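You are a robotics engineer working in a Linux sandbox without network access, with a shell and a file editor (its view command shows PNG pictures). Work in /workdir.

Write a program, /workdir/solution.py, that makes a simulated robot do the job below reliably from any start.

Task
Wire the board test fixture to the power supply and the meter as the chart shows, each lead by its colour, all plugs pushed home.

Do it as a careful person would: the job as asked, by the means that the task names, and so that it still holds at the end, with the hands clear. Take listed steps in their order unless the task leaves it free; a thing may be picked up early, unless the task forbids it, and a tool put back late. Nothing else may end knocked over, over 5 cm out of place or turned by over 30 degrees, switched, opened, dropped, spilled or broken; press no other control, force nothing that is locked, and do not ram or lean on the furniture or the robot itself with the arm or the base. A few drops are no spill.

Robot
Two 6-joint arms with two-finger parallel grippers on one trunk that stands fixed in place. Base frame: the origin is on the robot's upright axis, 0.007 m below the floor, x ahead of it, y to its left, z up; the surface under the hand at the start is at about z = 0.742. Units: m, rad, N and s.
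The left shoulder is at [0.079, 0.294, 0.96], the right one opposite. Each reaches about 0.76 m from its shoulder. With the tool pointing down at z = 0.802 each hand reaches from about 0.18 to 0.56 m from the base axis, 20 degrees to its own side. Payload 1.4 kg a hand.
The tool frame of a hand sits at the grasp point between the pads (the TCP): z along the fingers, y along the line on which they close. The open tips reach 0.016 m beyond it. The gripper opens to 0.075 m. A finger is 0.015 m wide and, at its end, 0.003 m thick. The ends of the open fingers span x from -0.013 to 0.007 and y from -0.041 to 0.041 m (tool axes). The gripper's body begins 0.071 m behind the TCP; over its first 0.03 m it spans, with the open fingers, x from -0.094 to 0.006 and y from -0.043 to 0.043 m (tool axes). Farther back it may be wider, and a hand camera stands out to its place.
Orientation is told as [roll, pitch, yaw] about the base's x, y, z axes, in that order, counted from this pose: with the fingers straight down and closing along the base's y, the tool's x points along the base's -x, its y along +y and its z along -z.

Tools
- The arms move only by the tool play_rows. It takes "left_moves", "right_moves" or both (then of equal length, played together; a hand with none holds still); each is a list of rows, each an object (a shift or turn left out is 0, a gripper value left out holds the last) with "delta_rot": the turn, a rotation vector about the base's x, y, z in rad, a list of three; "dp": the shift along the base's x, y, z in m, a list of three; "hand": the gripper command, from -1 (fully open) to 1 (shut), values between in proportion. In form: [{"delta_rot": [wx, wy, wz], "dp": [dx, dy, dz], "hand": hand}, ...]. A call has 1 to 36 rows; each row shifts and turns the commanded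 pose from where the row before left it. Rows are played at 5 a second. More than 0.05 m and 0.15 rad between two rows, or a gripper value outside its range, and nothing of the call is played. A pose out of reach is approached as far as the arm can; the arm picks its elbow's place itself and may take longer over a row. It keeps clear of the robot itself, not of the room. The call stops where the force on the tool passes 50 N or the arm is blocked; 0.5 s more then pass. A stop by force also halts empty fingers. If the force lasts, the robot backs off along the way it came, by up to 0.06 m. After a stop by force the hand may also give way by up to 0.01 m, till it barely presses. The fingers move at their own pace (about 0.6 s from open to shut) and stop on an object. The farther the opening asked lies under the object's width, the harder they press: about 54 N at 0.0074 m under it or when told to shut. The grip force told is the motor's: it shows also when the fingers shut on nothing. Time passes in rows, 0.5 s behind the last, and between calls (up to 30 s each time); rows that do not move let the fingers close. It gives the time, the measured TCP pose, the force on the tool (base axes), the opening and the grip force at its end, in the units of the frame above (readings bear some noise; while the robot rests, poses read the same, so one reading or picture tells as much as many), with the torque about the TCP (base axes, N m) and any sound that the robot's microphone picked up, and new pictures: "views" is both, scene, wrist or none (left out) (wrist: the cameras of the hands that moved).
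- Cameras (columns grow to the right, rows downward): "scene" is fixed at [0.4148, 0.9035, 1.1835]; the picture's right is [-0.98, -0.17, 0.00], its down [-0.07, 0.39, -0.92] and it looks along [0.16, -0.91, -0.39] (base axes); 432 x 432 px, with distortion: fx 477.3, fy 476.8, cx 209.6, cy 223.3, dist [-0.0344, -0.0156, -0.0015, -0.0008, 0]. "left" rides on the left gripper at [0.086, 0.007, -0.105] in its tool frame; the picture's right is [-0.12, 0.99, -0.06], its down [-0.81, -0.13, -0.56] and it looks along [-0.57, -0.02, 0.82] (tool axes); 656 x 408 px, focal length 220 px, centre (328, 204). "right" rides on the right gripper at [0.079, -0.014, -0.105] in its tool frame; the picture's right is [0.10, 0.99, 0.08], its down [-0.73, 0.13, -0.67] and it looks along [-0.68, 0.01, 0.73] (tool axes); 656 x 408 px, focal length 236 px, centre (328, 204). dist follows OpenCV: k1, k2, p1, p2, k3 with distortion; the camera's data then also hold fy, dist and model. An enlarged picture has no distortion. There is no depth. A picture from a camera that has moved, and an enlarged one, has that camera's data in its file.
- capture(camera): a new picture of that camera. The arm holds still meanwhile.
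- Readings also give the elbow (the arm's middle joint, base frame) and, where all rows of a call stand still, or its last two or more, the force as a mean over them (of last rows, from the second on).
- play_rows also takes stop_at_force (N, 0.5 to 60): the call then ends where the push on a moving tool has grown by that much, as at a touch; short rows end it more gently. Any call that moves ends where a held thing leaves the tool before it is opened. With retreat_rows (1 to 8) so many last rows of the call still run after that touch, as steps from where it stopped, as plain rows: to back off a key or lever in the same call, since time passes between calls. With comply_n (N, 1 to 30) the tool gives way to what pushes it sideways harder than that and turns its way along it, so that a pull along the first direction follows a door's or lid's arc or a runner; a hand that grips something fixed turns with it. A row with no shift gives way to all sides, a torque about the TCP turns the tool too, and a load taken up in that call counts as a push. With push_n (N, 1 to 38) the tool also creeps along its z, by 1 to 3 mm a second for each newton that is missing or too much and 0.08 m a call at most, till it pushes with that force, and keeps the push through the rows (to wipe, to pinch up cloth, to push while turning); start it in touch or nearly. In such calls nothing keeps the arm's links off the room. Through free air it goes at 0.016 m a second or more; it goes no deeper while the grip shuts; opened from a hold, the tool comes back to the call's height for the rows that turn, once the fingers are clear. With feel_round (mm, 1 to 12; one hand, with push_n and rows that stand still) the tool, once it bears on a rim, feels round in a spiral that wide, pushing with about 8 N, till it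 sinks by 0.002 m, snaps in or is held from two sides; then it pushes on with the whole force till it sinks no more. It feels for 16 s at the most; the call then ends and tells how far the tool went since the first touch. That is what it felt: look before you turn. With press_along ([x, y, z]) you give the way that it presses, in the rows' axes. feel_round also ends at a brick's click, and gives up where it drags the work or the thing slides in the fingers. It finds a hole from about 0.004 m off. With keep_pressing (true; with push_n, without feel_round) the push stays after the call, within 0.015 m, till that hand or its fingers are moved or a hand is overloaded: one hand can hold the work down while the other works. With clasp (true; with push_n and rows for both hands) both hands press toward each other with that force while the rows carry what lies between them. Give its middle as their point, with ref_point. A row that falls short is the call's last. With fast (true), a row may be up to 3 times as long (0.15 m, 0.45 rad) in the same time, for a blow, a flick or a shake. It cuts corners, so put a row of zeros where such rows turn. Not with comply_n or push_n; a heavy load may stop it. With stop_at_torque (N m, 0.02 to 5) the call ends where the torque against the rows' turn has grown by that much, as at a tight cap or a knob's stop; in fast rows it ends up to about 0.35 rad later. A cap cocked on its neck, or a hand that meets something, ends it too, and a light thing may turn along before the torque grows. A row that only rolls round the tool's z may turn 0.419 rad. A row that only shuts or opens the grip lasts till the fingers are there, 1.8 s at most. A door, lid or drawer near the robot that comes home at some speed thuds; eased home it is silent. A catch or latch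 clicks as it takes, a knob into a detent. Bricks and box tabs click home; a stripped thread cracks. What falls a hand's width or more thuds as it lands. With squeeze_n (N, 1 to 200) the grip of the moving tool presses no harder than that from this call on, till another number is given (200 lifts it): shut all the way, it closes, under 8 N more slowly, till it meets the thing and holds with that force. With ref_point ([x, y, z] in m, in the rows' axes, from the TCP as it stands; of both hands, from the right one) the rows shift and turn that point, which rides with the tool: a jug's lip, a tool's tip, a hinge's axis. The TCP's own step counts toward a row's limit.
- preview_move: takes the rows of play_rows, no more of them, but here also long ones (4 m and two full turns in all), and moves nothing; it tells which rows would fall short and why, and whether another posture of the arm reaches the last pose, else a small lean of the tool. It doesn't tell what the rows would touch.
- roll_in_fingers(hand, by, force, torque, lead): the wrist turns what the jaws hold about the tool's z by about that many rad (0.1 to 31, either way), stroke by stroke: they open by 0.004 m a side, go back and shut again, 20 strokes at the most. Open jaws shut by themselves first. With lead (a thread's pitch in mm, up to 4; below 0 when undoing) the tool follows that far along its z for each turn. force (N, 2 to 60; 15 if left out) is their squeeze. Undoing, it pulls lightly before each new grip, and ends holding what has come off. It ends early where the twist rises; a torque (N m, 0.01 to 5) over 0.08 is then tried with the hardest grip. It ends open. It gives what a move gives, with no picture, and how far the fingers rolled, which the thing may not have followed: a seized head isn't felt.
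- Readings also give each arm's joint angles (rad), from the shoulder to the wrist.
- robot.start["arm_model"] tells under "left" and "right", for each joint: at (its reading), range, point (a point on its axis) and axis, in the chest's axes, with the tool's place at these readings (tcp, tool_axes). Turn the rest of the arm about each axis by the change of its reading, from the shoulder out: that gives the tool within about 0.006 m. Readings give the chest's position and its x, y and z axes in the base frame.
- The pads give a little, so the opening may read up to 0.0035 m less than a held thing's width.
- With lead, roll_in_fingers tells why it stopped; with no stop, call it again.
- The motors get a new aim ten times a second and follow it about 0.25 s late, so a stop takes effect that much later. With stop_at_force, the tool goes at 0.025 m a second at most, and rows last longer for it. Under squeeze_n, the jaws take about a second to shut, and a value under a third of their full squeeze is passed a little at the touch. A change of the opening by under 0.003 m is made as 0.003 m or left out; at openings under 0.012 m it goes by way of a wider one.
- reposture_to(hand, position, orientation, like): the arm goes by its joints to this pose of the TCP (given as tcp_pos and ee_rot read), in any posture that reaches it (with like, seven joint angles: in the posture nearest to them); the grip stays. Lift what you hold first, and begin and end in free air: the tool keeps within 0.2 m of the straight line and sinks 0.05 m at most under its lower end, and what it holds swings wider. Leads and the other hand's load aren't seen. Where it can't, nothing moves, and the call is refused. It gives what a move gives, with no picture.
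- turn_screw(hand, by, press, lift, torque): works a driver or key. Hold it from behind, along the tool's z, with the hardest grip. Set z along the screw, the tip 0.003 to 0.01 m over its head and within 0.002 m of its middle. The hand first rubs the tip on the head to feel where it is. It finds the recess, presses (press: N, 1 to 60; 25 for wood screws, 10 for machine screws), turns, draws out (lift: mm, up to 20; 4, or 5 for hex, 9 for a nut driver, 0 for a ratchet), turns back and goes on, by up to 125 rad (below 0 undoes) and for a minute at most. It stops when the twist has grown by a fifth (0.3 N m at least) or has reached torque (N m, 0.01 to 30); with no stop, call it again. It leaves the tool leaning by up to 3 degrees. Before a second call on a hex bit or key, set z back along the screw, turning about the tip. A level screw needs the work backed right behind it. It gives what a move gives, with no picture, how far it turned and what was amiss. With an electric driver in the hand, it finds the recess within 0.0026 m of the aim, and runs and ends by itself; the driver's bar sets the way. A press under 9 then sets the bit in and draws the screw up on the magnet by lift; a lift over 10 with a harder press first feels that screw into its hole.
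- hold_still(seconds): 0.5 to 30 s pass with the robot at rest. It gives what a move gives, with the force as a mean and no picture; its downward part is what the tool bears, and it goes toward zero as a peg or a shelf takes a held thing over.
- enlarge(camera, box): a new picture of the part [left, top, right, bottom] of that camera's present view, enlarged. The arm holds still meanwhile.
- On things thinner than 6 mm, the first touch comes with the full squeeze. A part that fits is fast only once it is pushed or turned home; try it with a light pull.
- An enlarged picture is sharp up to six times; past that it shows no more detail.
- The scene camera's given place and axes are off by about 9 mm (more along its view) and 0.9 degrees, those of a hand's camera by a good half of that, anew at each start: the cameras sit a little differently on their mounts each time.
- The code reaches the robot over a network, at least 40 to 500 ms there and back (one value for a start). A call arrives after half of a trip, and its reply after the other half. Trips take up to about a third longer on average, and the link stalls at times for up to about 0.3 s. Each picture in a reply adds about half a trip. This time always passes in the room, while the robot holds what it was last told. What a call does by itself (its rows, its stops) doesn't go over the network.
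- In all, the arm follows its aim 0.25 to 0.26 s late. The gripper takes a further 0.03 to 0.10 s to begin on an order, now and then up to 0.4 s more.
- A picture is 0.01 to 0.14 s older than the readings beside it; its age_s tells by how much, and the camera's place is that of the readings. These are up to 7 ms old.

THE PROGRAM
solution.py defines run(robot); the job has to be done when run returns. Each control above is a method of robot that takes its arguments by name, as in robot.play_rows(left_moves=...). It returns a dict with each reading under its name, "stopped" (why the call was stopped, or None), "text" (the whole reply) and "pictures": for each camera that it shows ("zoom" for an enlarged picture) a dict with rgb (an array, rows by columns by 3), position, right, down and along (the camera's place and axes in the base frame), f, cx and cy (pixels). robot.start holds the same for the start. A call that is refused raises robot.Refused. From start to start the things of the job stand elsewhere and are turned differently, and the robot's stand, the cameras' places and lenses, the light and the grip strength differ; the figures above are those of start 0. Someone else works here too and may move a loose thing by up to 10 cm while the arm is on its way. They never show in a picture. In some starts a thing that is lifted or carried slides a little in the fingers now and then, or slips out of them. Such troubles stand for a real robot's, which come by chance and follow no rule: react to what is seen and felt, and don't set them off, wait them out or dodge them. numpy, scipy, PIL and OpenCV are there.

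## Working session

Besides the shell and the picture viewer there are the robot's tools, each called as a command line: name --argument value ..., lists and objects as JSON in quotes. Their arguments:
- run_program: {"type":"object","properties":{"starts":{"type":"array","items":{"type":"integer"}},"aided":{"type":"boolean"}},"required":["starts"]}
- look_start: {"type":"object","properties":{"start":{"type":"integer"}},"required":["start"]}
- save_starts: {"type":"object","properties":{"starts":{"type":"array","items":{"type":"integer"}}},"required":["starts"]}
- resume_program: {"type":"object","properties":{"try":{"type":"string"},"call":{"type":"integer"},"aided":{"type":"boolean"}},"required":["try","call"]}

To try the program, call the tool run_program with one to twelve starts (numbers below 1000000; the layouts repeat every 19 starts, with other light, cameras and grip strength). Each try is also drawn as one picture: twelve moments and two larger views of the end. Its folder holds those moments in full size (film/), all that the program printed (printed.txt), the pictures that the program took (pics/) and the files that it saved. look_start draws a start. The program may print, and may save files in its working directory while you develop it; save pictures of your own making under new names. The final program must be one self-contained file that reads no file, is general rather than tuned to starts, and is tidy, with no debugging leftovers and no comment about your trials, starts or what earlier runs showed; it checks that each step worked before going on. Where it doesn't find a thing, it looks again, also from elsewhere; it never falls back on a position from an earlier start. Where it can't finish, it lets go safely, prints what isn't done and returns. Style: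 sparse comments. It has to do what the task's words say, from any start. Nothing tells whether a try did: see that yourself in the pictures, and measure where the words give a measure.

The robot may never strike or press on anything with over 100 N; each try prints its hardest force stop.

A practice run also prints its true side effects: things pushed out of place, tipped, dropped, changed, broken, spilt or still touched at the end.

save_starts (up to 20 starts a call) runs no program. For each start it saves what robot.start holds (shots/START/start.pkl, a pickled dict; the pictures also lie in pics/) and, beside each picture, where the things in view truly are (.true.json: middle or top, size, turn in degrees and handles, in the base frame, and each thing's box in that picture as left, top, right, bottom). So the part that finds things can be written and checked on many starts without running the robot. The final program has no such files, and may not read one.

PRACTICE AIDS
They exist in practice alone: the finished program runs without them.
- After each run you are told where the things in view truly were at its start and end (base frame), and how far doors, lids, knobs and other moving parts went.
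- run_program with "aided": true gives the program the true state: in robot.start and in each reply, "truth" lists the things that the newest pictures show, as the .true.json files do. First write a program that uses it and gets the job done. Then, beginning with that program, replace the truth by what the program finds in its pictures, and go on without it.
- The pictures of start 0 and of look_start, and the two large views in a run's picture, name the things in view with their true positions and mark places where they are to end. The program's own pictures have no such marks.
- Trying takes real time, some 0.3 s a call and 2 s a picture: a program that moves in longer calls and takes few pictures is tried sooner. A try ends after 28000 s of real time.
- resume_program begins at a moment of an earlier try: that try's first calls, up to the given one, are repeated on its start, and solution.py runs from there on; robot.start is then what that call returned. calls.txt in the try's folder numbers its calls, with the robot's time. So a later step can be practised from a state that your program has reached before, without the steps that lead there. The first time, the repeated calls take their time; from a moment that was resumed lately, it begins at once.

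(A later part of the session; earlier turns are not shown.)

```bash
cd /workdir && cat src/70_survey.py src/75_find.py
```

```text
# ---------------------------------------------------------------- getting to know the bench

def look_round(rig):
    """Find the three instruments."""
    bench = rig.bench

    def take_in(view):
        for panel in bench.panels.values():
            if panel.place is None:
                panel.place = bench.search(view, panel)
        bench.sightings.append((view, bench.sight(view, 0.045)))
        if bench.sightings[-1][1]:
            bench.adjust()

    for y, yaw, tilt in ((0.3, 12, 10), (0.12, -12, 8)):
        for arm in rig.arms:
            goal = arm.joints(pose(attitude(-arm.sign * yaw * DEG, tilt * DEG), (0.3, -arm.sign * y, 0.98)))
            rig.travel(arm, goal, IDLE)
            take_in(rig.look(arm))
    order = list(bench.panels.values())
    for attempt in range(12):
        missing = [panel for panel in order if panel.place is None]
        if not missing:
            return
        spot = rig.random.uniform((0.25, -0.35), (0.55, 0.35))
        if attempt % 3 < 2 and bench.placed():
            known = bench.placed()[attempt % len(bench.placed())]
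            spot = known.place[:2] + rz(known.place[2])[:2, 0] * 0.18 * (order.index(missing[0]) - order.index(known))
        spot, above = np.r_[spot, bench.z + 0.07], unit(UP + rig.random.normal(0, 0.1 * min(attempt, 4), 3))
        for arm in sorted(rig.arms, key=lambda arm: length(arm.shoulder - spot)):
            if rig.face(arm, spot, (0.24, 0.36), lambda directions, q: directions @ above):
                take_in(rig.look(arm))
                break
    raise Trouble("could not find all three instruments")


def read_chart(rig):
    bench, chart = rig.bench, rig.bench.chart
    row = bench.row()

    def unread():
        """The chart's frame, and points at the sockets whose lines are still to be read."""
        guess = np.r_[apply(row, [0, 0.2, 0])[:2], heading(row[:3, 0]), 1]
        frame = chart.frame(guess if chart.place is None else chart.place, bench.z)
        ends = [(x * k, y, 25) for socket, (x, y) in TERMINALS.items() if socket not in chart.lines for k in (0.8, 2.6)]
        return frame, apply(frame, np.reshape(ends, (-1, 3)) * MM)

    def worth(view):
        points = unread()[1]
        sharp = length(points - view.eye) / view.f < 3.2 * MM
        return (view.shows(points) & sharp & ~screened(view.eye, points, view.balls)).sum()

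    views = [view for view, _ in bench.sightings]
    for attempt in range(16):
        frame, points = unread()
        view = max(views, key=worth, default=None)
        if view and worth(view) >= (8 if chart.place is None else 2):
            views.remove(view)
        else:
            points = points[:8] if attempt % 4 > 1 else points
            arm = sorted(rig.arms, key=lambda arm: length(arm.shoulder - points.mean(axis=0)))[attempt % 2]
            facing = unit(frame[:3, 2] + rig.random.normal(0, 0.03 * attempt, 3))
            if not rig.face(arm, points, (0.3, 0.75), lambda directions, q: directions @ facing):
                continue
            middle = apply(frame, [0, 0.13, 0])
            view = rig.look(arm, middle, length(middle - arm.tool[:3, 3]) / 0.3)
        if chart.locate(view, bench.z, row[:2, 3], heading(row[:3, 0])):
            chart.read(view, bench.z)
            bench.furnish()
        if len(chart.lines) == len(TERMINALS):
            return chart.wiring()
    raise Trouble("could not read the chart")


def calibrate(rig, arm, count):
    """Look at the instruments from postures that differ as much as they can."""
    bench = rig.bench
    panels = sorted(bench.placed(), key=lambda panel: length(panel.place[:2] - arm.shoulder[:2]))
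    rig.make_way(rig.other(arm), np.array([np.r_[panel.place[:2], 0.92, 0.1] for panel in panels[:2]]), 0.1)
    for i in range(count):
        taken = np.array([view.q for view, seen in bench.sightings if view.arm is arm and seen] + [arm.q])

        def liking(directions, q):
            return length((q[:, None] - taken) * [1.5, 1, 1, 1, 1.5, 0.7]).min(axis=1) - 10 * (directions[:, 2] < 0.6)

        panel = panels[i % 2]
        corners = apply(panel.frame(bench), panel.size * [[0.4, 0.4, 0], [-0.4, 0.4, 0], [0.4, -0.4, 0], [-0.4, -0.4, 0]])
        if rig.face(arm, corners + 8 * MM * UP, (0.19, 0.3), liking):
            view = rig.look(arm)
            bench.sightings.append((view, bench.sight(view, 0.025)))
        if i in (2, count - 1):
            bench.adjust()
            bench.furnish()


def survey(rig):
    """Map the bench and calibrate the arms. Returns the wiring that the chart shows."""
    bench, space = rig.bench, rig.space
    for side in (-1, 0, 1):
        space.put(("unseen", side), pose(rz(side * np.pi / 2)), (0.55 - 0.07 * abs(side), -1, 0), (1, 1, 2))
    look_round(rig)
    wiring = read_chart(rig)
    for side in (-1, 0, 1):
        del space.blocks["unseen", side]
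    bench.find_table(0.03)
    space.floor = bench.z + 0.07
    for arm in rig.arms:
        calibrate(rig, arm, 8)
    bench.find_table(0.003)
    space.floor = bench.z
    return wiring
# ---------------------------------------------------------------- finding plugs

def spreads(shift, twist):
    """A pose's uncertainty from mm and degrees."""
    return np.r_[np.ones(3) * shift * MM, np.ones(3) * twist * DEG]


def close_up(rig, arm, T):
    middle = apply(T, [0, 0, -0.01])
    return rig.look(arm, middle, length(middle - arm.true_camera(arm.q)[:3, 3]) / 0.045)


def colour_maps(bench, view, centre, reach, dot):
    """The table round a point from above: its points, where it lies open to the view, and each lead's colour on it."""
    steps = np.arange(-reach, reach, dot)
    points = np.dstack(np.meshgrid(centre[0] + steps, centre[1] + steps, bench.z + 4 * MM))
    plane, size = pose(np.eye(3) * dot, points[0, 0]), (len(steps),) * 2
    rgb, valid = view.flatten(blur(view.rgb, 0.6), plane, size)
    hidden, body = (cv2.resize(np.float32(space.hides(view.eye, points[1::3, 1::3])), size) > 0.3 for space in (bench.space, BODY))
    robot = body | (view.flatten(view.unhidden(), plane, size)[0] == 0)
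    valid &= (blur(np.float32(robot), 5 * MM / dot) < 0.05) & (bench.inside(points) > -0.025)
    bare = valid & ~hidden & (bench.inside(points) > 0)
    usual = np.median(rgb[bare] if bare.sum() > 100 else rgb.reshape(-1, 3), axis=0)
    table = cv2.medianBlur(np.uint8(np.where(bare[..., None], rgb, usual)), 2 * int(0.03 / dot) + 1)
    r, g, b = np.moveaxis(np.log((np.float32(rgb) + 8) / (np.float32(table) + 8)), -1, 0)

    def ramp(x, low, high):
        return np.clip((x - low) / (high - low), 0, 1) * valid

    return points, bare, {
        "red": ramp(r - g, 0.2, 0.5),
        "yellow": ramp(g - b, 0.15, 0.45) * ramp(g - r, -0.35, -0.2),
        "white": ramp(b - r, 0.08, 0.25) * ramp(b, 0.15, 0.5) * (rgb[..., 2] < 1.4 * rgb[..., 0]),
        "black": ramp(b - r, 0.08, 0.28) * ramp(-r, 0.25, 0.6),
    }


def likely_plugs(bench, view, centre, colour):
    """Scores and poses of what looks like a plug of that colour in the view."""
    points, bare, maps = colour_maps(bench, view, centre, 0.3, 1.5 * MM)
    x, y = np.meshgrid(*[np.arange(-21, 22) * 1.5] * 2)
    angles, scores = np.arange(0, 360, 10) * DEG, []
    for angle in angles:
        u, v = x * np.cos(angle) + y * np.sin(angle), abs(y * np.cos(angle) - x * np.sin(angle))
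        zones = ((1.0, (abs(u) < 13) & (v < 5)), (0.25, (abs(u + 20) < 6) & (v < 1.5)),
                 (-0.5, (abs(u) < 13) & (abs(v - 11) < 2)), (-0.4, (abs(u + 20) < 4) & (abs(v - 6.5) < 2)),
                 (-0.15, (abs(u - 18) < 3) & (v < 6)), (-0.3, (abs(u - 27) < 3) & (v < 6)))
        scores.append(cv2.filter2D(maps[colour], -1, sum(weight * zone / zone.sum() for weight, zone in zones)))
    best = np.max(scores, axis=0) * (unit(view.eye - points)[..., 2] > 0.4) - 0.25 * ~bare
    found = []
    while best.max() > 0.5 and len(found) < 8:
        column, row = cv2.minMaxLoc(best)[3]
        angle = angles[np.argmax([score[row, column] for score in scores])]
        ray = points[row, column] + np.outer(np.arange(0, 0.15, MM), unit(view.eye - points[row, column]))
        place = ray[np.flatnonzero(ray[:, 2] < bench.ground(ray) + 5 * MM)[-1]]
        found.append((best.max(), lying(place, angle)))
        cv2.circle(best, (column, row), 6, 0, -1)
    return found


def lying(middle, yaw):
    """The pose of a plug that lies flat."""
    return pose(rz(yaw) @ ry(np.pi / 2) @ rz(np.pi), middle) @ pose(p=-MIDDLE)


def turned(T, R):
    """A plug's pose, turned about the middle of its body."""
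    return T @ pose(R, MIDDLE) @ pose(p=-MIDDLE)


def credit(plug, views, T, shown):
    """How well the views show what is in sight of a plug."""
    return shown @ [0.65, 0.2, 0.15]


def conviction(plug, views, T, shown):
    """How surely the views show a whole plug."""
    axis = apply(T, np.outer(np.linspace(-0.035, 0.01, 10), UP))
    exposed = min(1, 0.2 + max(view.sees(axis).mean() for view in views))
    return (np.prod((shown + 0.1) ** [0.6, 0.2, 0.2]) - 0.1) * exposed * max(plug.purity(view, T) for view in views)


def best_fit(views, guesses, spread, plays=None, rate=credit):
    """The plug, pose and rating that come out best from guesses of plug, pose and handicap."""
    fits = []
    for plug, guess, handicap in guesses:
        T, shown = plug.fit(views, guess, spread, plays)
        fits.append((plug, T, rate(plug, views, T, shown) - handicap, guess, shown))
    best = max(fits, key=lambda fit: fit[2])
    note("best", best[0], views, best[3], best[1], best[4])
    return best[:3]


def loose_ends(plug):
    """The kinds of plug that may lie about on this one's lead."""
    return [plug] if plug.kind == plug.mate.kind or plug.mate.standing else [plug, plug.mate]


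def candidates(bench, view, centre, plug):
    """Ratings and poses of what may be a plug of this one's lead."""
    rated = []
    for score, guess in likely_plugs(bench, view, centre, plug.colour):
        fits = [(end, [view], *end.fit([view], turned(guess, rx(flip)), spreads(3, 6)))
                for end in loose_ends(plug) for flip in (0, np.pi)]
        rated.append((score * max(conviction(*fit) for fit in fits), guess))
    return rated


def recognise(rig, arm, plug, guess, least):
    """Look closely and from two sides at what may be a plug. Returns which end it is, its pose and the views, or None."""
    def rate(end, views, T, shown):
        return conviction(end, views, T, shown) - 25 * max(rig.bench.z - 3 * MM - apply(T, end.parts[0])[:, 2].min(), 0)

    def liking(directions, q):
        return 0.4 * directions[:, 2] - abs(directions @ first - 0.75) - (directions @ last > 0.8) * (len(views) > 1)

    rolls = np.array([0, 45] if plug.kind == "banana" else [0, 45, 90, -45]) * DEG
    spread, plays = spreads(np.array([2, 3, 3]), np.array([8, 6, 12])), [1.5 * MM] * 2
    views = [close_up(rig, arm, guess)]
    guesses = [(end, turned(guess, rx(flip) @ rz(roll)), 0.05 * bool(roll))
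               for end in loose_ends(plug) for flip in (0, np.pi) for roll in rolls]
    end, T, score = best_fit(views, guesses, spread, None, conviction)
    if 0.2 < score < 0.6:
        guesses = [(end, turned(T, ry(pitch * DEG) @ rx(flip) @ rz(roll)), 0.03 * bool(pitch))
                   for pitch in range(-60, 61, 30) for flip in (0, np.pi) for roll in rolls]
        end, T, score = best_fit(views, guesses, 1.5 * spread, None, conviction)
    if score < least - 0.05:
        return None
    guess, first = T, unit(views[0].eye - T[:3, 3])
    points = apply(T, np.outer([-0.035, -0.02, -0.005, 0.01], UP)) + 4 * MM * UP
    for _ in range(2):
        last = unit(views[-1].eye - guess[:3, 3])
        if not rig.face(arm, points, (0.19, 0.28), liking, 0.75):
            break
        views[1:] = [close_up(rig, arm, guess)]
        guesses = [(end, turned(guess, rz(roll)), 0.02 * bool(roll)) for end in loose_ends(plug) for roll in rolls]
        guesses += [(end, shifted(guess, first * rise), 0.03) for rise in (-0.01, 0.01, 0.02, 0.03)]
        end, T, score = best_fit(views, guesses, spread, plays, rate)
        if score < 0.6:
            across = unit(np.cross(first @ guess[:3, :3], UP))
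            guesses = [(end, shifted(turned(guess, turn(across * tip * DEG)), first * rise), 0.03)
                       for tip in range(-80, 81, 20) for rise in (-0.008, 0.004, 0.016, 0.028, 0.04)]
            end, T, score = best_fit(views, guesses + [(end, T, 0)], 1.5 * spread, plays, rate)
            guesses = [(end, turned(T, rz(roll)), 0.02 * bool(roll)) for end in loose_ends(plug) for roll in rolls]
            end, T, score = best_fit(views, guesses, spread, plays, rate)
        if score > least:
            break
    taken = any(other.standing and length((other.T - T)[:3, 3]) < 8 * MM for other in rig.bench.plugs)
    return (end, T, views) if score > least and not taken else None


def open_cells(rig):
    """Points all over the table and the instruments."""
    cells = apply(rig.bench.row(), [(x, y, 0) for x in np.arange(-0.6, 0.6, 0.03) for y in np.arange(-0.3, 0.27, 0.03)])
    cells[:, 2] = rig.bench.ground(cells) + 0.01
    return cells[(rig.bench.inside(cells) > 0) & (rig.space.distance(cells) > 3 * MM)]


def overlook(rig, cells, centre, slant=UP):
    """A picture from above of the cells round one of them."""
    patch = cells[length(cells - centre) < 0.11]
    for arm in sorted(rig.arms, key=lambda arm: length(arm.shoulder - centre)):
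        rig.make_way(rig.other(arm), np.array([np.r_[centre + 0.15 * UP, 0.12]]))
        if rig.face(arm, patch, (0.27, 0.42), lambda directions, q: directions @ slant - 0.05 * abs(q[:, 5]), 0.85):
            break
    return rig.look(arm, patch.mean(axis=0), length(centre - arm.true_camera(arm.q)[:3, 3]) / 0.22)


def glimpse(rig, plugs):
    """Note roughly where each lead's plugs lie."""
    cells = open_cells(rig)
    centres = [cells[np.argmin(length(cells - apply(rig.bench.row(), [x, 0, 0])))] for x in (-0.33, 0.33)]
    views = [(overlook(rig, cells, centre), centre) for centre in centres]
    views += [(view, min(centres, key=lambda centre: length(centre - view.eye))) for view, _ in rig.bench.sightings[:2]]
    for plug in plugs:
        found = [(score, T) for view, centre in views for score, T in candidates(rig.bench, view, centre, plug)
                 if rig.space.distance(apply(T, MIDDLE), floor=False) > 0.01]
        plug.T = plug.mate.T = max(found, key=lambda guess: guess[0], default=(0, rig.bench.row()))[1]


def find(rig, plug, weary):
    """Search the table for a plug, outward from where it was last. Notes its pose and returns close views of it.

    If weary of the plug found before, one like it at the lead's other end comes first.
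    """
    bench, cells = rig.bench, open_cells(rig)
    if plug.mate.standing:
        cells = cells[length(cells - plug.mate.T[:3, 3]) < LEAD + 0.15]
    searched, start, refuted = np.zeros(len(cells)), apply(plug.T, MIDDLE), []
    for attempt in range(12):
        i = np.argmin(length(cells - start) + 0.35 * searched)
        centre, again = cells[i], searched[i] >= 1
        view = overlook(rig, cells, centre, unit(UP + rig.random.normal(0, 0.4, 3) * again))
        arm = view.arm
        searched += 0.4 * (length(cells - centre) < 0.06)
        searched += view.sees(cells) & ~rig.space.hides(view.eye, cells) & (length(cells - centre) < 0.28)
        for panel in bench.placed():
            if view.sees(apply(panel.frame(bench), np.pad(panel.patches.reshape(-1, 2), ((0, 0), (0, 1))))).mean() > 0.7:
                bench.follow(view, panel, np.mean(list(panel.sockets.values()), axis=0))
        guesses = candidates(bench, view, centre, plug) + [(0.41, plug.T)] * (weary and plug.seen and attempt == 0)
        guesses = [(score - (weary and not plug.mate.standing and length(apply(T, MIDDLE) - start) < 0.012), T)
                   for score, T in guesses if score > (0.2 if again else 0.4)]
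        for _, T in sorted(guesses, key=lambda guess: -guess[0])[:4]:
            if sum(length(apply(T, MIDDLE) - place) < 7 * MM for place in refuted) <= again:
                refuted.append(apply(T, MIDDLE))
                if length(arm.q - view.q) > 0.05:
                    rig.travel(arm, view.q)
                found = recognise(rig, arm, plug, T, 0.42 if again else 0.5)
                if found:
                    end, end.T, views = found
                    end.seen = True
                    if not end.mate.seen:
                        end.mate.T = end.T
                    if end is plug:
                        return views
    raise Trouble("could not find the plug")
```

```bash
cd /workdir && cat src/80_plan.py src/85_hands.py
```

```text
# ---------------------------------------------------------------- choosing grips

PAD = np.array([(x, z) for z in range(-10, 17) for x in np.linspace(z - 21, 6, 20)]) * MM
# How far behind the front face a grip's cover ends: two hands fit on the body with a gap between them.
COVER = {"front": 9.5 * MM, "rear": 13.5 * MM}
OTHER_END = {"front": "rear", "rear": "front"}
ROLLS = np.arange(4) * 90 * DEG
STANDOFF = 50 * MM
GAPE = 18 * MM


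def hold_for(end, angle, roll, cover=None, depth=None):
    """A plug's pose in the tool's frame, its axis turned by the angle from the fingers' toward the camera."""
    along, across = np.array([np.sin(angle), np.cos(angle)]), np.array([np.cos(angle), -np.sin(angle)])
    w = PAD @ across
    middle = 10 * MM * across[1] if depth is None else w.min() + depth if angle > 0 else w.max() - depth
    band = PAD[abs(w - middle) < 7 * MM] @ along
    x, z = along * ((band.max() if end == "rear" else band.min()) + (cover or COVER[end])) + across * middle
    return pose(ry(angle) @ rz(roll), (x, 0, z))


def cover_of(arm):
    x, y, z = apply(inverse(arm.hold), np.insert(PAD, 1, arm.hold[1, 3], axis=1)).T
    band = z[np.hypot(x, y) < np.hypot(x, y).min() + 7 * MM]
    return -(band.max() if arm.end == "rear" else band.min())


def span(plug, hold):
    """The plug's size between the pads."""
    return plug.size[int(abs(hold[1, 1]) > abs(hold[1, 0]))]


def fingertips(tools, opening):
    return apply(tools, [(x * MM, y * (opening + 5 * MM), 16 * MM) for x in (-5, 6) for y in (-0.5, 0.5)])


def backed(hold, end, distance):
    """Where the plug is in the tool's frame when the open hand has drawn back from it and from its cord."""
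    way = UP + hold[:3, 2] * (1 if end == "rear" else -1)
    return shifted(hold, distance * unit([1, 0, 0.6] if end == "rear" and hold[2, 2] > 0.7 else way))


def raised(tool, height):
    return shifted(tool, height * unit(2 * UP - tool[:3, 2]))


def squared(hold):
    """The hold once the pads have centred the plug and rolled it flat against them."""
    roll = np.round(np.arctan2(hold[1, 0], hold[1, 1]) / ROLLS[1]) * ROLLS[1]
    return pose(ry(np.arctan2(hold[0, 2], hold[2, 2])) @ rz(roll), hold[:3, 3] * [1, 0, 1])


def wound_up(arm, q, hold):
    """The postures that the arm is told to take as it pushes a plug in."""
    return q + np.outer([0, 8, 16, 24, 32], arm.winding(q, hold[:3, 3]))


def insertion(rig, arm, plug, hold):
    """The cost and the pose in its socket of the best way to push a plug in with this hold, or None."""
    home = plug.T if plug.standing else rig.bench.seat(plug)
    seats = home @ pose(rz(np.arange(0, 360, 360 if plug.standing else 10 if plug.kind == "banana" else 180) * DEG))
    tools = seats @ inverse(hold)
    low, high = arm.solve(np.array([tools, shifted(tools, 0.04 * UP)]))
    ease = np.minimum(arm.ease(low), arm.ease(high))
    eyes = apply(tools, arm.mount[:3, 3])
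    costs = (0.08 / np.clip(ease, 0.01, 0.4) + 0.2 * unit(eyes - home[:3, 3]) @ rig.bench.seat(plug)[:3, 1]
             + 0.3 * abs(low[:, 4] - np.pi / 2) + 0.5 * rig.space.hides(home[:3, 3] + 2 * MM * UP, eyes))
    for i in sorted(np.flatnonzero(ease > 0.06), key=lambda i: costs[i]):
        wound = wound_up(arm, low[i], hold)
        strain = length((wound[-1] - low[i])[3:])
        if (strain < 0.5 and arm.ease(wound).min() > 0.03 and arm.leeway(wound).min() > 4 * MM
                and rig.fits(arm, low[i], span(plug, hold) + 8 * MM) and rig.room(arm, high[i], 0.02) > 8 * MM):
            return costs[i] + strain + 9 * strain ** 2, seats[i]
    return None


def sweep(arm, plug, hold, end):
    """A hand's balls in the plug's frame as it opens and draws back, the wider the farther they are from the plug."""
    balls = np.array([carried(inverse(backed(hold, end, back * STANDOFF)), arm.hand(span(plug, hold) + wider * GAPE, True))
                      for back, wider in ((0, 0), (0, 1), (0.25, 1), (0.6, 1), (1, 1))])
    balls[..., 3] += 0.07 * np.maximum(length(balls[..., :3] + 0.01 * UP) - 0.02, 0)
    return balls


def compatible(a, b):
    return all(min(apart(a[0], j), apart(i, b[0])) > MM for i, j in zip(a, b))


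def rear_grips(rig, arm, plug):
    """Cost, angle and roll of the grips with which an arm can push a plug in."""
    return [(way[0], angle, roll + half) for angle in np.array([6, 14, 22, 30, 38]) * DEG for roll in ROLLS[:2]
            for way in [insertion(rig, arm, plug, hold_for("rear", angle, roll))] if way for half in (0, np.pi)]


def front_grips(rig, arm, plug):
    """Cost, angle and roll of the grips from which an arm can pass a plug on to be pushed in."""
    kinds = ((0.6, 100), (0.6, 135), (0.55, 180), (0.5, -160), (0.5, -135), (0.55, -105))
    return [(cost + plan[0], angle * DEG, roll + half) for cost, angle in kinds for roll in ROLLS[:2]
            for plan in [meeting(rig, arm, plug, hold_for("front", angle * DEG, roll), "rear")] if plan for half in (0, np.pi)]


def meeting(rig, giver, plug, given, end, cover=None, rounds=3):
    """How the other hand can take that end of a plug: the grip's cost, both postures and the hold, or None."""
    taker, random, loops = rig.other(giver), rig.random, rig.bench.loops()
    giving = sweep(giver, plug, given, OTHER_END[end])
    grips = [(cost, hold, backed(hold, end, STANDOFF)) for cost, angle, roll in plug.grips[taker, end]
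             for hold in [hold_for(end, angle, roll, cover)] if compatible(giving, sweep(taker, plug, hold, end))]
    if not grips:
        return None
    grip_costs, holds, waits = map(np.array, zip(*grips))
    goal = (plug.mate.T if plug.mate.standing else rig.bench.seat(plug))[:2, 3]
    way = plug.T[:2, 3] - goal
    near = np.r_[goal + way * min(0.9, 0.24 / (length(way) + MM)), rig.bench.z + 0.11]

    def rough_costs(poses, kinds):
        places, q, tools = poses[:, :3, 3], giver.joints(poses @ inverse(given)), poses @ inverse(holds)[kinds]
        ease = np.array([giver.ease(q), taker.ease(taker.joints(tools))])
        from_above = unit(apply(tools, taker.mount[:3, 3]) - places)[:, 2]
        return (8 * length(places - near) + 0.15 * length(np.nan_to_num(q) - giver.q) + 0.4 * np.maximum(-poses[:, 2, 2], 0)
                + 2.5 * grip_costs[kinds] - 0.4 * from_above + (0.1 / np.clip(ease, 0.05, 0.6) - 10 * np.minimum(ease, 0)).sum(axis=0))

    def postures(poses, kinds):
        return (giver.solve(poses @ inverse(np.array([[given], [backed(given, OTHER_END[end], STANDOFF)]]))),
                taker.solve(poses @ inverse(np.array([holds[kinds], waits[kinds]]))))

    def lack_of_room(poses, kinds):
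        (a, b), places = postures(poses, kinds), poses[:, :3, 3]
        spare = [plug.slack(poses), rig.bench.inside(places) - 0.07, rig.space.distance(places) - 0.05,
                 apart(carried(poses, plug.balls), loops) - 0.01]
        for arm, q, others in ((giver, a, taker.links(np.nan_to_num(b[0]))), (taker, b, giver.links(np.nan_to_num(a[0])))):
            spare += [*0.1 * (arm.ease(q) - 0.14), *rig.room(arm, np.nan_to_num(q), 0.03, others=others) - ROOM,
                      *apart(arm.balls(np.nan_to_num(q)), loops)]
        return np.maximum(np.negative(spare), 0).sum(axis=0)

    count, draw = 3000 * rounds, random.uniform
    places = np.c_[near[:2] + random.normal(0, 0.11, (count, 2)), rig.bench.z + draw(0.07, 0.28, count)]
    R = attitude(heading(places - giver.shoulder) + draw(-2.4, 2.4, count), draw(-1.4, 1.7, count), draw(-1.4, 1.4, count))
    poses = pose(R @ given[:3, :3], places)
    poses = np.repeat(poses[(giver.ease(giver.joints(poses @ inverse(given))) > 0.1) & (plug.slack(poses) > 0)], 6, axis=0)
    kinds, best = random.integers(len(grips), size=len(poses)), []
    for i in range(rounds if len(poses) else 0):
        costs = rough_costs(poses, kinds)
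        chosen = np.argsort(costs + random.normal(0, 0.5, len(costs)))[:80]
        lack = lack_of_room(poses[chosen], kinds[chosen])
        best += zip(costs[chosen] + 40 * lack + 0.5 * (lack > 0), lack, poses[chosen], kinds[chosen])
        best.sort(key=lambda option: option[0])
        poses, kinds = (np.repeat(column, 80, axis=0) for column in list(zip(*best[:12]))[2:])
        twists = Rotation.from_rotvec(random.normal(0, 0.18, (len(poses), 3))).as_matrix()
        poses = pose(twists @ poses[:, :3, :3], poses[:, :3, 3] + random.normal(0, 0.02, (len(poses), 3)))
        kinds = np.where(random.random(len(kinds)) < 0.6, kinds, random.integers(len(grips), size=len(kinds)))
    for _, lack, T, kind in best:
        if not lack:
            a, b = postures(T[None], [kind])
            return grip_costs[kind] + 2 * length(T[:3, 3] - near), a[0, 0], b[1, 0], holds[kind]
    return None


def litter(bench, plug, views):
    """Points beside a lying plug at which the views show something else."""
    middle, taken, free = apply(plug.T, MIDDLE), False, False
    for view in views:
        own = plug.fit([view], plug.T, spreads(2, 1))[0]
        view.T = shifted(view.T, middle - apply(own, MIDDLE))
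        points, bare, maps = colour_maps(bench, view, middle, 0.036, 1.5 * MM)
        bare &= ~screened(view.eye, points, carried(plug.T, plug.balls * [1, 1, 1, 1.35]))
        taken |= bare & (sum(maps.values()) > 0.5)
        free |= bare & (sum(maps.values()) < 0.3)
    return points[taken & ~free]


def ways_to_grip(rig, plug, things, skew):
    """Cost, arm, end, hold and opening of grips on a lying plug, with the hand turned off square by the skew."""
    ground = min(rig.bench.ground(apply(plug.T, MIDDLE)), apply(plug.T, plug.parts[0])[:, 2].min())
    for end, roll, lean in itertools.product(COVER, ROLLS, np.arange(-24, 25, 12) * DEG):
        depth = plug.size[int(abs(np.sin(roll)) > 0.5)] / 2
        holds = np.array([hold_for(end, a, roll, None, depth if abs(np.sin(a)) > 0.7 else None)
                          for a in np.arange(-175, 180, 10) * DEG])
        pivot, width = pose(p=apply(plug.T, -(5 if end == "front" else 20) * MM * UP)), span(plug, holds[0])
        tools = pivot @ pose(rz(skew)) @ inverse(pivot) @ plug.T @ inverse(holds @ pose(rz(lean)))
        tools = tools[tools[:, 2, 2] < -0.5]
        for arm, (gape, narrow) in itertools.product(rig.arms, ((16 * MM, 0), (10 * MM, 0.2), (6 * MM, 0.5))):
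            opening = width + gape + 0.015 * abs(skew)
            lift = np.maximum(ground - fingertips(tools, opening)[..., 2].min(axis=1) - MM, 0)
            x, y, z = np.moveaxis(apply(inverse(tools), things), -1, 0)
            crowd = ((x < 8 * MM) & (x > z - 23 * MM) & (abs(y) < opening / 2 + 4 * MM)).sum(axis=1)
            ease = arm.ease(arm.joints(tools))
            costs = (narrow + 0.3 * np.sqrt(crowd) + 1.5 * abs(lean) + 2 * abs(skew) + 200 * lift
                     + 0.06 / np.clip(ease, 0.01, 0.4) + 1.5 * (1 + tools[:, 2, 2]))
            for i in np.flatnonzero((ease > 0.06) & (lift < 3 * MM)):
                yield costs[i], arm, end, inverse(shifted(tools[i], lift[i] * UP)) @ plug.T, opening


def choose_grip(rig, plug, views, whim):
    """The arm, end, hold and opening with which to pick a plug up; whim is how much chance has a say."""
    things, dead_end = litter(rig.bench, plug, views), 5.0
    options = [option for skew in (0, 20, -20, 40, -40) for option in ways_to_grip(rig, plug, things, skew * DEG)]
    onward = {(rig.other(arm), OTHER_END[end]): min(grips, default=[dead_end])[0] for (arm, end), grips in plug.grips.items()}
    hopes = [cost + onward[arm, end] + rig.random.normal(0, whim) for cost, arm, end, _, _ in options]
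    best, least, tried = None, np.inf, set()
    for i in np.argsort(hopes):
        _, arm, end, hold, opening = options[i]
        if hopes[i] > least - 0.1 or len(tried) > 14:
            break
        key, tool = (arm, end, (squared(hold)[:3, :3].round(1) + 0).tobytes()), plug.T @ inverse(hold)
        if key in tried or rig.space.clearance(carried(tool, arm.hand(opening)[:21])) < 0:
            continue
        q = arm.solve(np.array([raised(tool, height) for height in (4 * MM, 0.04)]))
        if arm.ease(q).min() > 0.06 and rig.fits(arm, q[0], opening) and rig.room(arm, q[1], opening) > 4 * MM:
            tried.add(key)
            plan = meeting(rig, arm, plug, squared(hold), OTHER_END[end])
            total = hopes[i] - onward[arm, end] + (plan[0] if plan else dead_end)
            if total < least:
                best, least = options[i][1:], total
    if best is None:
        raise Trouble("no hand can get at the plug")
    return best
# ---------------------------------------------------------------- picking up and handing over

def gripping(arm, plug, hold):
    return -2.8 * MM < arm.opening - span(plug, hold) < 0.8 * MM


def shift_between(A, B):
    """How far the plug's ends lie apart in two poses."""
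    ends = np.outer([-0.026, 0.005], UP)
    return length(apply(A, ends) - apply(B, ends)).max()


def refit(view, plug, T, spread, tool):
    """A held plug's pose and credit, allowing that it may have slid or swung between the fingers of that tool."""
    slides = [pose(p=slide * MM * UP) for slide in (0, -6, 6)]
    _, best, score = best_fit([view], [(plug, T @ slide, 0.04 * bool(i)) for i, slide in enumerate(slides)], spread)
    if score < 0.55:
        pivot = tool @ pose(p=0.01 * UP)
        swings = [pivot @ pose(ry(angle * DEG)) @ inverse(pivot) for angle in range(-75, 76, 15)]
        _, moved, _ = best_fit([view], [(plug, swing @ T, 0) for swing in swings], 1.5 * spread)
        _, moved, better = best_fit([view], [(plug, moved @ slide, 0) for slide in slides], spread)
        if better > max(score + 0.12, 0.5):
            return moved, better
    return best if score > 0.3 else T, score


def inspect(rig, arm):
    """See how the plug sits in the fingers."""
    if not gripping(arm, arm.plug, arm.hold):
        raise Trouble("the plug has slipped out of the fingers")
    T, closing = arm.tool @ arm.hold, abs(arm.hold[1, :3])
    T, _ = refit(close_up(rig, arm, T), arm.plug, T, spreads(2.5 - 1.7 * closing, 1.2 + 5 * closing), arm.tool)
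    arm.hold = inverse(arm.tool) @ T


def grasp(rig, plug, arm, end, hold, opening):
    def look_again(doubt):
        upright = abs(plug.T[2, :3])
        spread = spreads(doubt * (1 - 0.7 * upright), 1 + 2 * upright)
        _, T, score = best_fit([close_up(rig, arm, plug.T)], [(plug, plug.T, 0)], spread)
        if score < 0.4:
            raise Trouble("the plug is no longer where it was")
        plug.T = T
        return T @ inverse(hold)

    tool = plug.T @ inverse(hold)
    above = arm.solve(raised(tool, 0.04))
    rig.make_way(rig.other(arm), arm.balls(above))
    rig.travel(arm, above, opening)
    rig.glide(arm, raised(tool, 0.018), 2)
    tool = look_again(3)
    ground = apply(plug.T, plug.parts[0])[:, 2].min()
    # Touching the table with the fingertips gives the deepest grip, and the plug's true height.
    touch = fingertips(tool, opening)[:, 2].min() < ground + 1.5 * MM and ground < rig.bench.ground(plug.T[:3, 3]) + 3 * MM
    rig.glide(arm, shifted(tool, -2.5 * MM * touch * UP), pace=0.1)
    plug.T = shifted(plug.T, touch * np.clip((arm.tool - tool)[2, 3], -2 * MM, 2 * MM) * UP)
    tool = look_again(1.5)
    if length((tool - arm.tool)[:3, 3] @ tool[:3, :3] * [1, 0.5, 1]) > 1.3 * MM:
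        rig.settle(arm, shifted(tool, 2 * MM * touch * UP), 0.01 * UP, MM)
        rig.glide(arm, shifted(tool, -MM * touch * UP), 0.6)
    rig.grip(arm, 0)
    say("grip", arm.opening)
    if not gripping(arm, plug, hold):
        raise Trouble("the fingers did not close on the plug")
    arm.plug, arm.hold, arm.end = plug, squared(hold), end


def hand_over(rig, giver):
    """The other hand takes the plug by its free end."""
    taker, plug, end = rig.other(giver), giver.plug, OTHER_END[giver.end]
    for _ in range(3):
        cover = cover_of(giver) + COVER[end] - COVER[giver.end]
        cover = min(cover, COVER[end]) if end == "front" else max(cover, COVER[end])
        plan, planned = abs(cover - COVER[end]) < 5 * MM and meeting(rig, giver, plug, giver.hold, end, cover, 9), giver.hold
        if not plan:
            raise Trouble("the other hand can't take the plug")
        _, offer, wait, hold = plan
        rig.make_way(taker, giver.balls(offer))
        rig.travel(giver, offer)
        rig.glide(giver, giver.true_tool(offer))
        rig.travel(taker, wait, span(plug, hold) + GAPE)
        inspect(rig, giver)
        if shift_between(planned, giver.hold) < 3 * MM:
            break
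    T = giver.tool @ giver.hold
    for back, shake, doubt in ((22 * MM, 2, 3), (0, 1.3, 1.5)):
        rig.glide(taker, T @ inverse(backed(hold, end, back)), shake)
        T, _ = refit(close_up(rig, taker, T), plug, T, spreads(doubt, doubt), giver.tool)
    if shift_between(taker.tool @ hold, T) > 1.2 * MM:
        rig.glide(taker, T @ inverse(hold))
    rig.grip(taker, 0)
    say("take", taker.opening)
    taker.hold, taker.end = hold, end
    keeper = taker if gripping(taker, plug, hold) else giver
    leaver = rig.other(keeper)
    keeper.plug, leaver.plug = plug, None
    rig.grip(leaver, span(plug, leaver.hold) + GAPE)
    rig.glide(leaver, leaver.tool @ leaver.hold @ inverse(backed(leaver.hold, leaver.end, STANDOFF)), 0, 0.25)
    inspect(rig, keeper)


def lay_down(rig, arm):
    """Put the held plug on a free part of the table."""
    bench, plug, count, draw = rig.bench, arm.plug, 4000, rig.random.uniform
    here = arm.tool[:3, 3]
    places = np.c_[here[:2] + rig.random.normal(0, 0.12, (count, 2)), np.full(count, bench.z + 0.012)]
    tools = pose(attitude(heading(places - arm.shoulder) + draw(-1.5, 1.5, count), draw(-0.5, 0.7, count)), places)
    low = np.vstack([apply(arm.hold, np.vstack(plug.parts)[::5]), np.insert(PAD[-20:], 1, 0, axis=1)])
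    tools[:, 2, 3] += bench.z + 2 * MM - apply(tools, low)[..., 2].min(axis=1)
    free = np.min([rig.space.distance(places, floor=False), bench.inside(places) - 0.03, places[:, 0] - 0.22], axis=0)
    for other in bench.plugs:
        if other is not plug:
            free = np.minimum(free, length(places - other.T[:3, 3]) + 0.02)
    ease = arm.ease(arm.joints(tools))
    toward = ((tools @ arm.hold)[:, :3, 2] * unit(arm.shoulder - places)).sum(axis=1)
    costs = length(places - here) - 8 * np.minimum(free, 0.07) - 0.2 * np.minimum(ease, 0.4) - 0.05 * toward
    for i in np.argsort(costs):
        if free[i] > 0.02 and ease[i] > 0.12 and plug.slack(tools[i]) > 0.02:
            q = arm.solve(np.array([raised(tools[i], height) for height in (0, 0.04)]))
            if arm.ease(q).min() > 0.08 and rig.fits(arm, q[0], 0.03) and rig.room(arm, q[1], 0.03) > 0.01:
                rig.make_way(rig.other(arm), arm.balls(q[1]))
                rig.travel(arm, q[1])
                rig.glide(arm, tools[i])
                return


def let_go(rig):
    """Lay down what is held, open both hands and draw them back."""
    for arm in sorted(rig.arms, key=lambda arm: bool(arm.plug)):
        if arm.plug:
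            if arm.opening > 2 * MM and not arm.plug.standing:
                with contextlib.suppress(Trouble):
                    lay_down(rig, arm)
            arm.plug.T, arm.plug = arm.tool @ arm.hold, None
        if rig.reply[arm.side + "_grip_force"] > 3:
            rig.grip(arm, max(arm.opening + 0.01, IDLE))
        with contextlib.suppress(Trouble):
            if rig.room(arm, arm.q, others=rig.obstacles(arm)) < 0.01:
                rig.withdraw(arm, 0.07)
```

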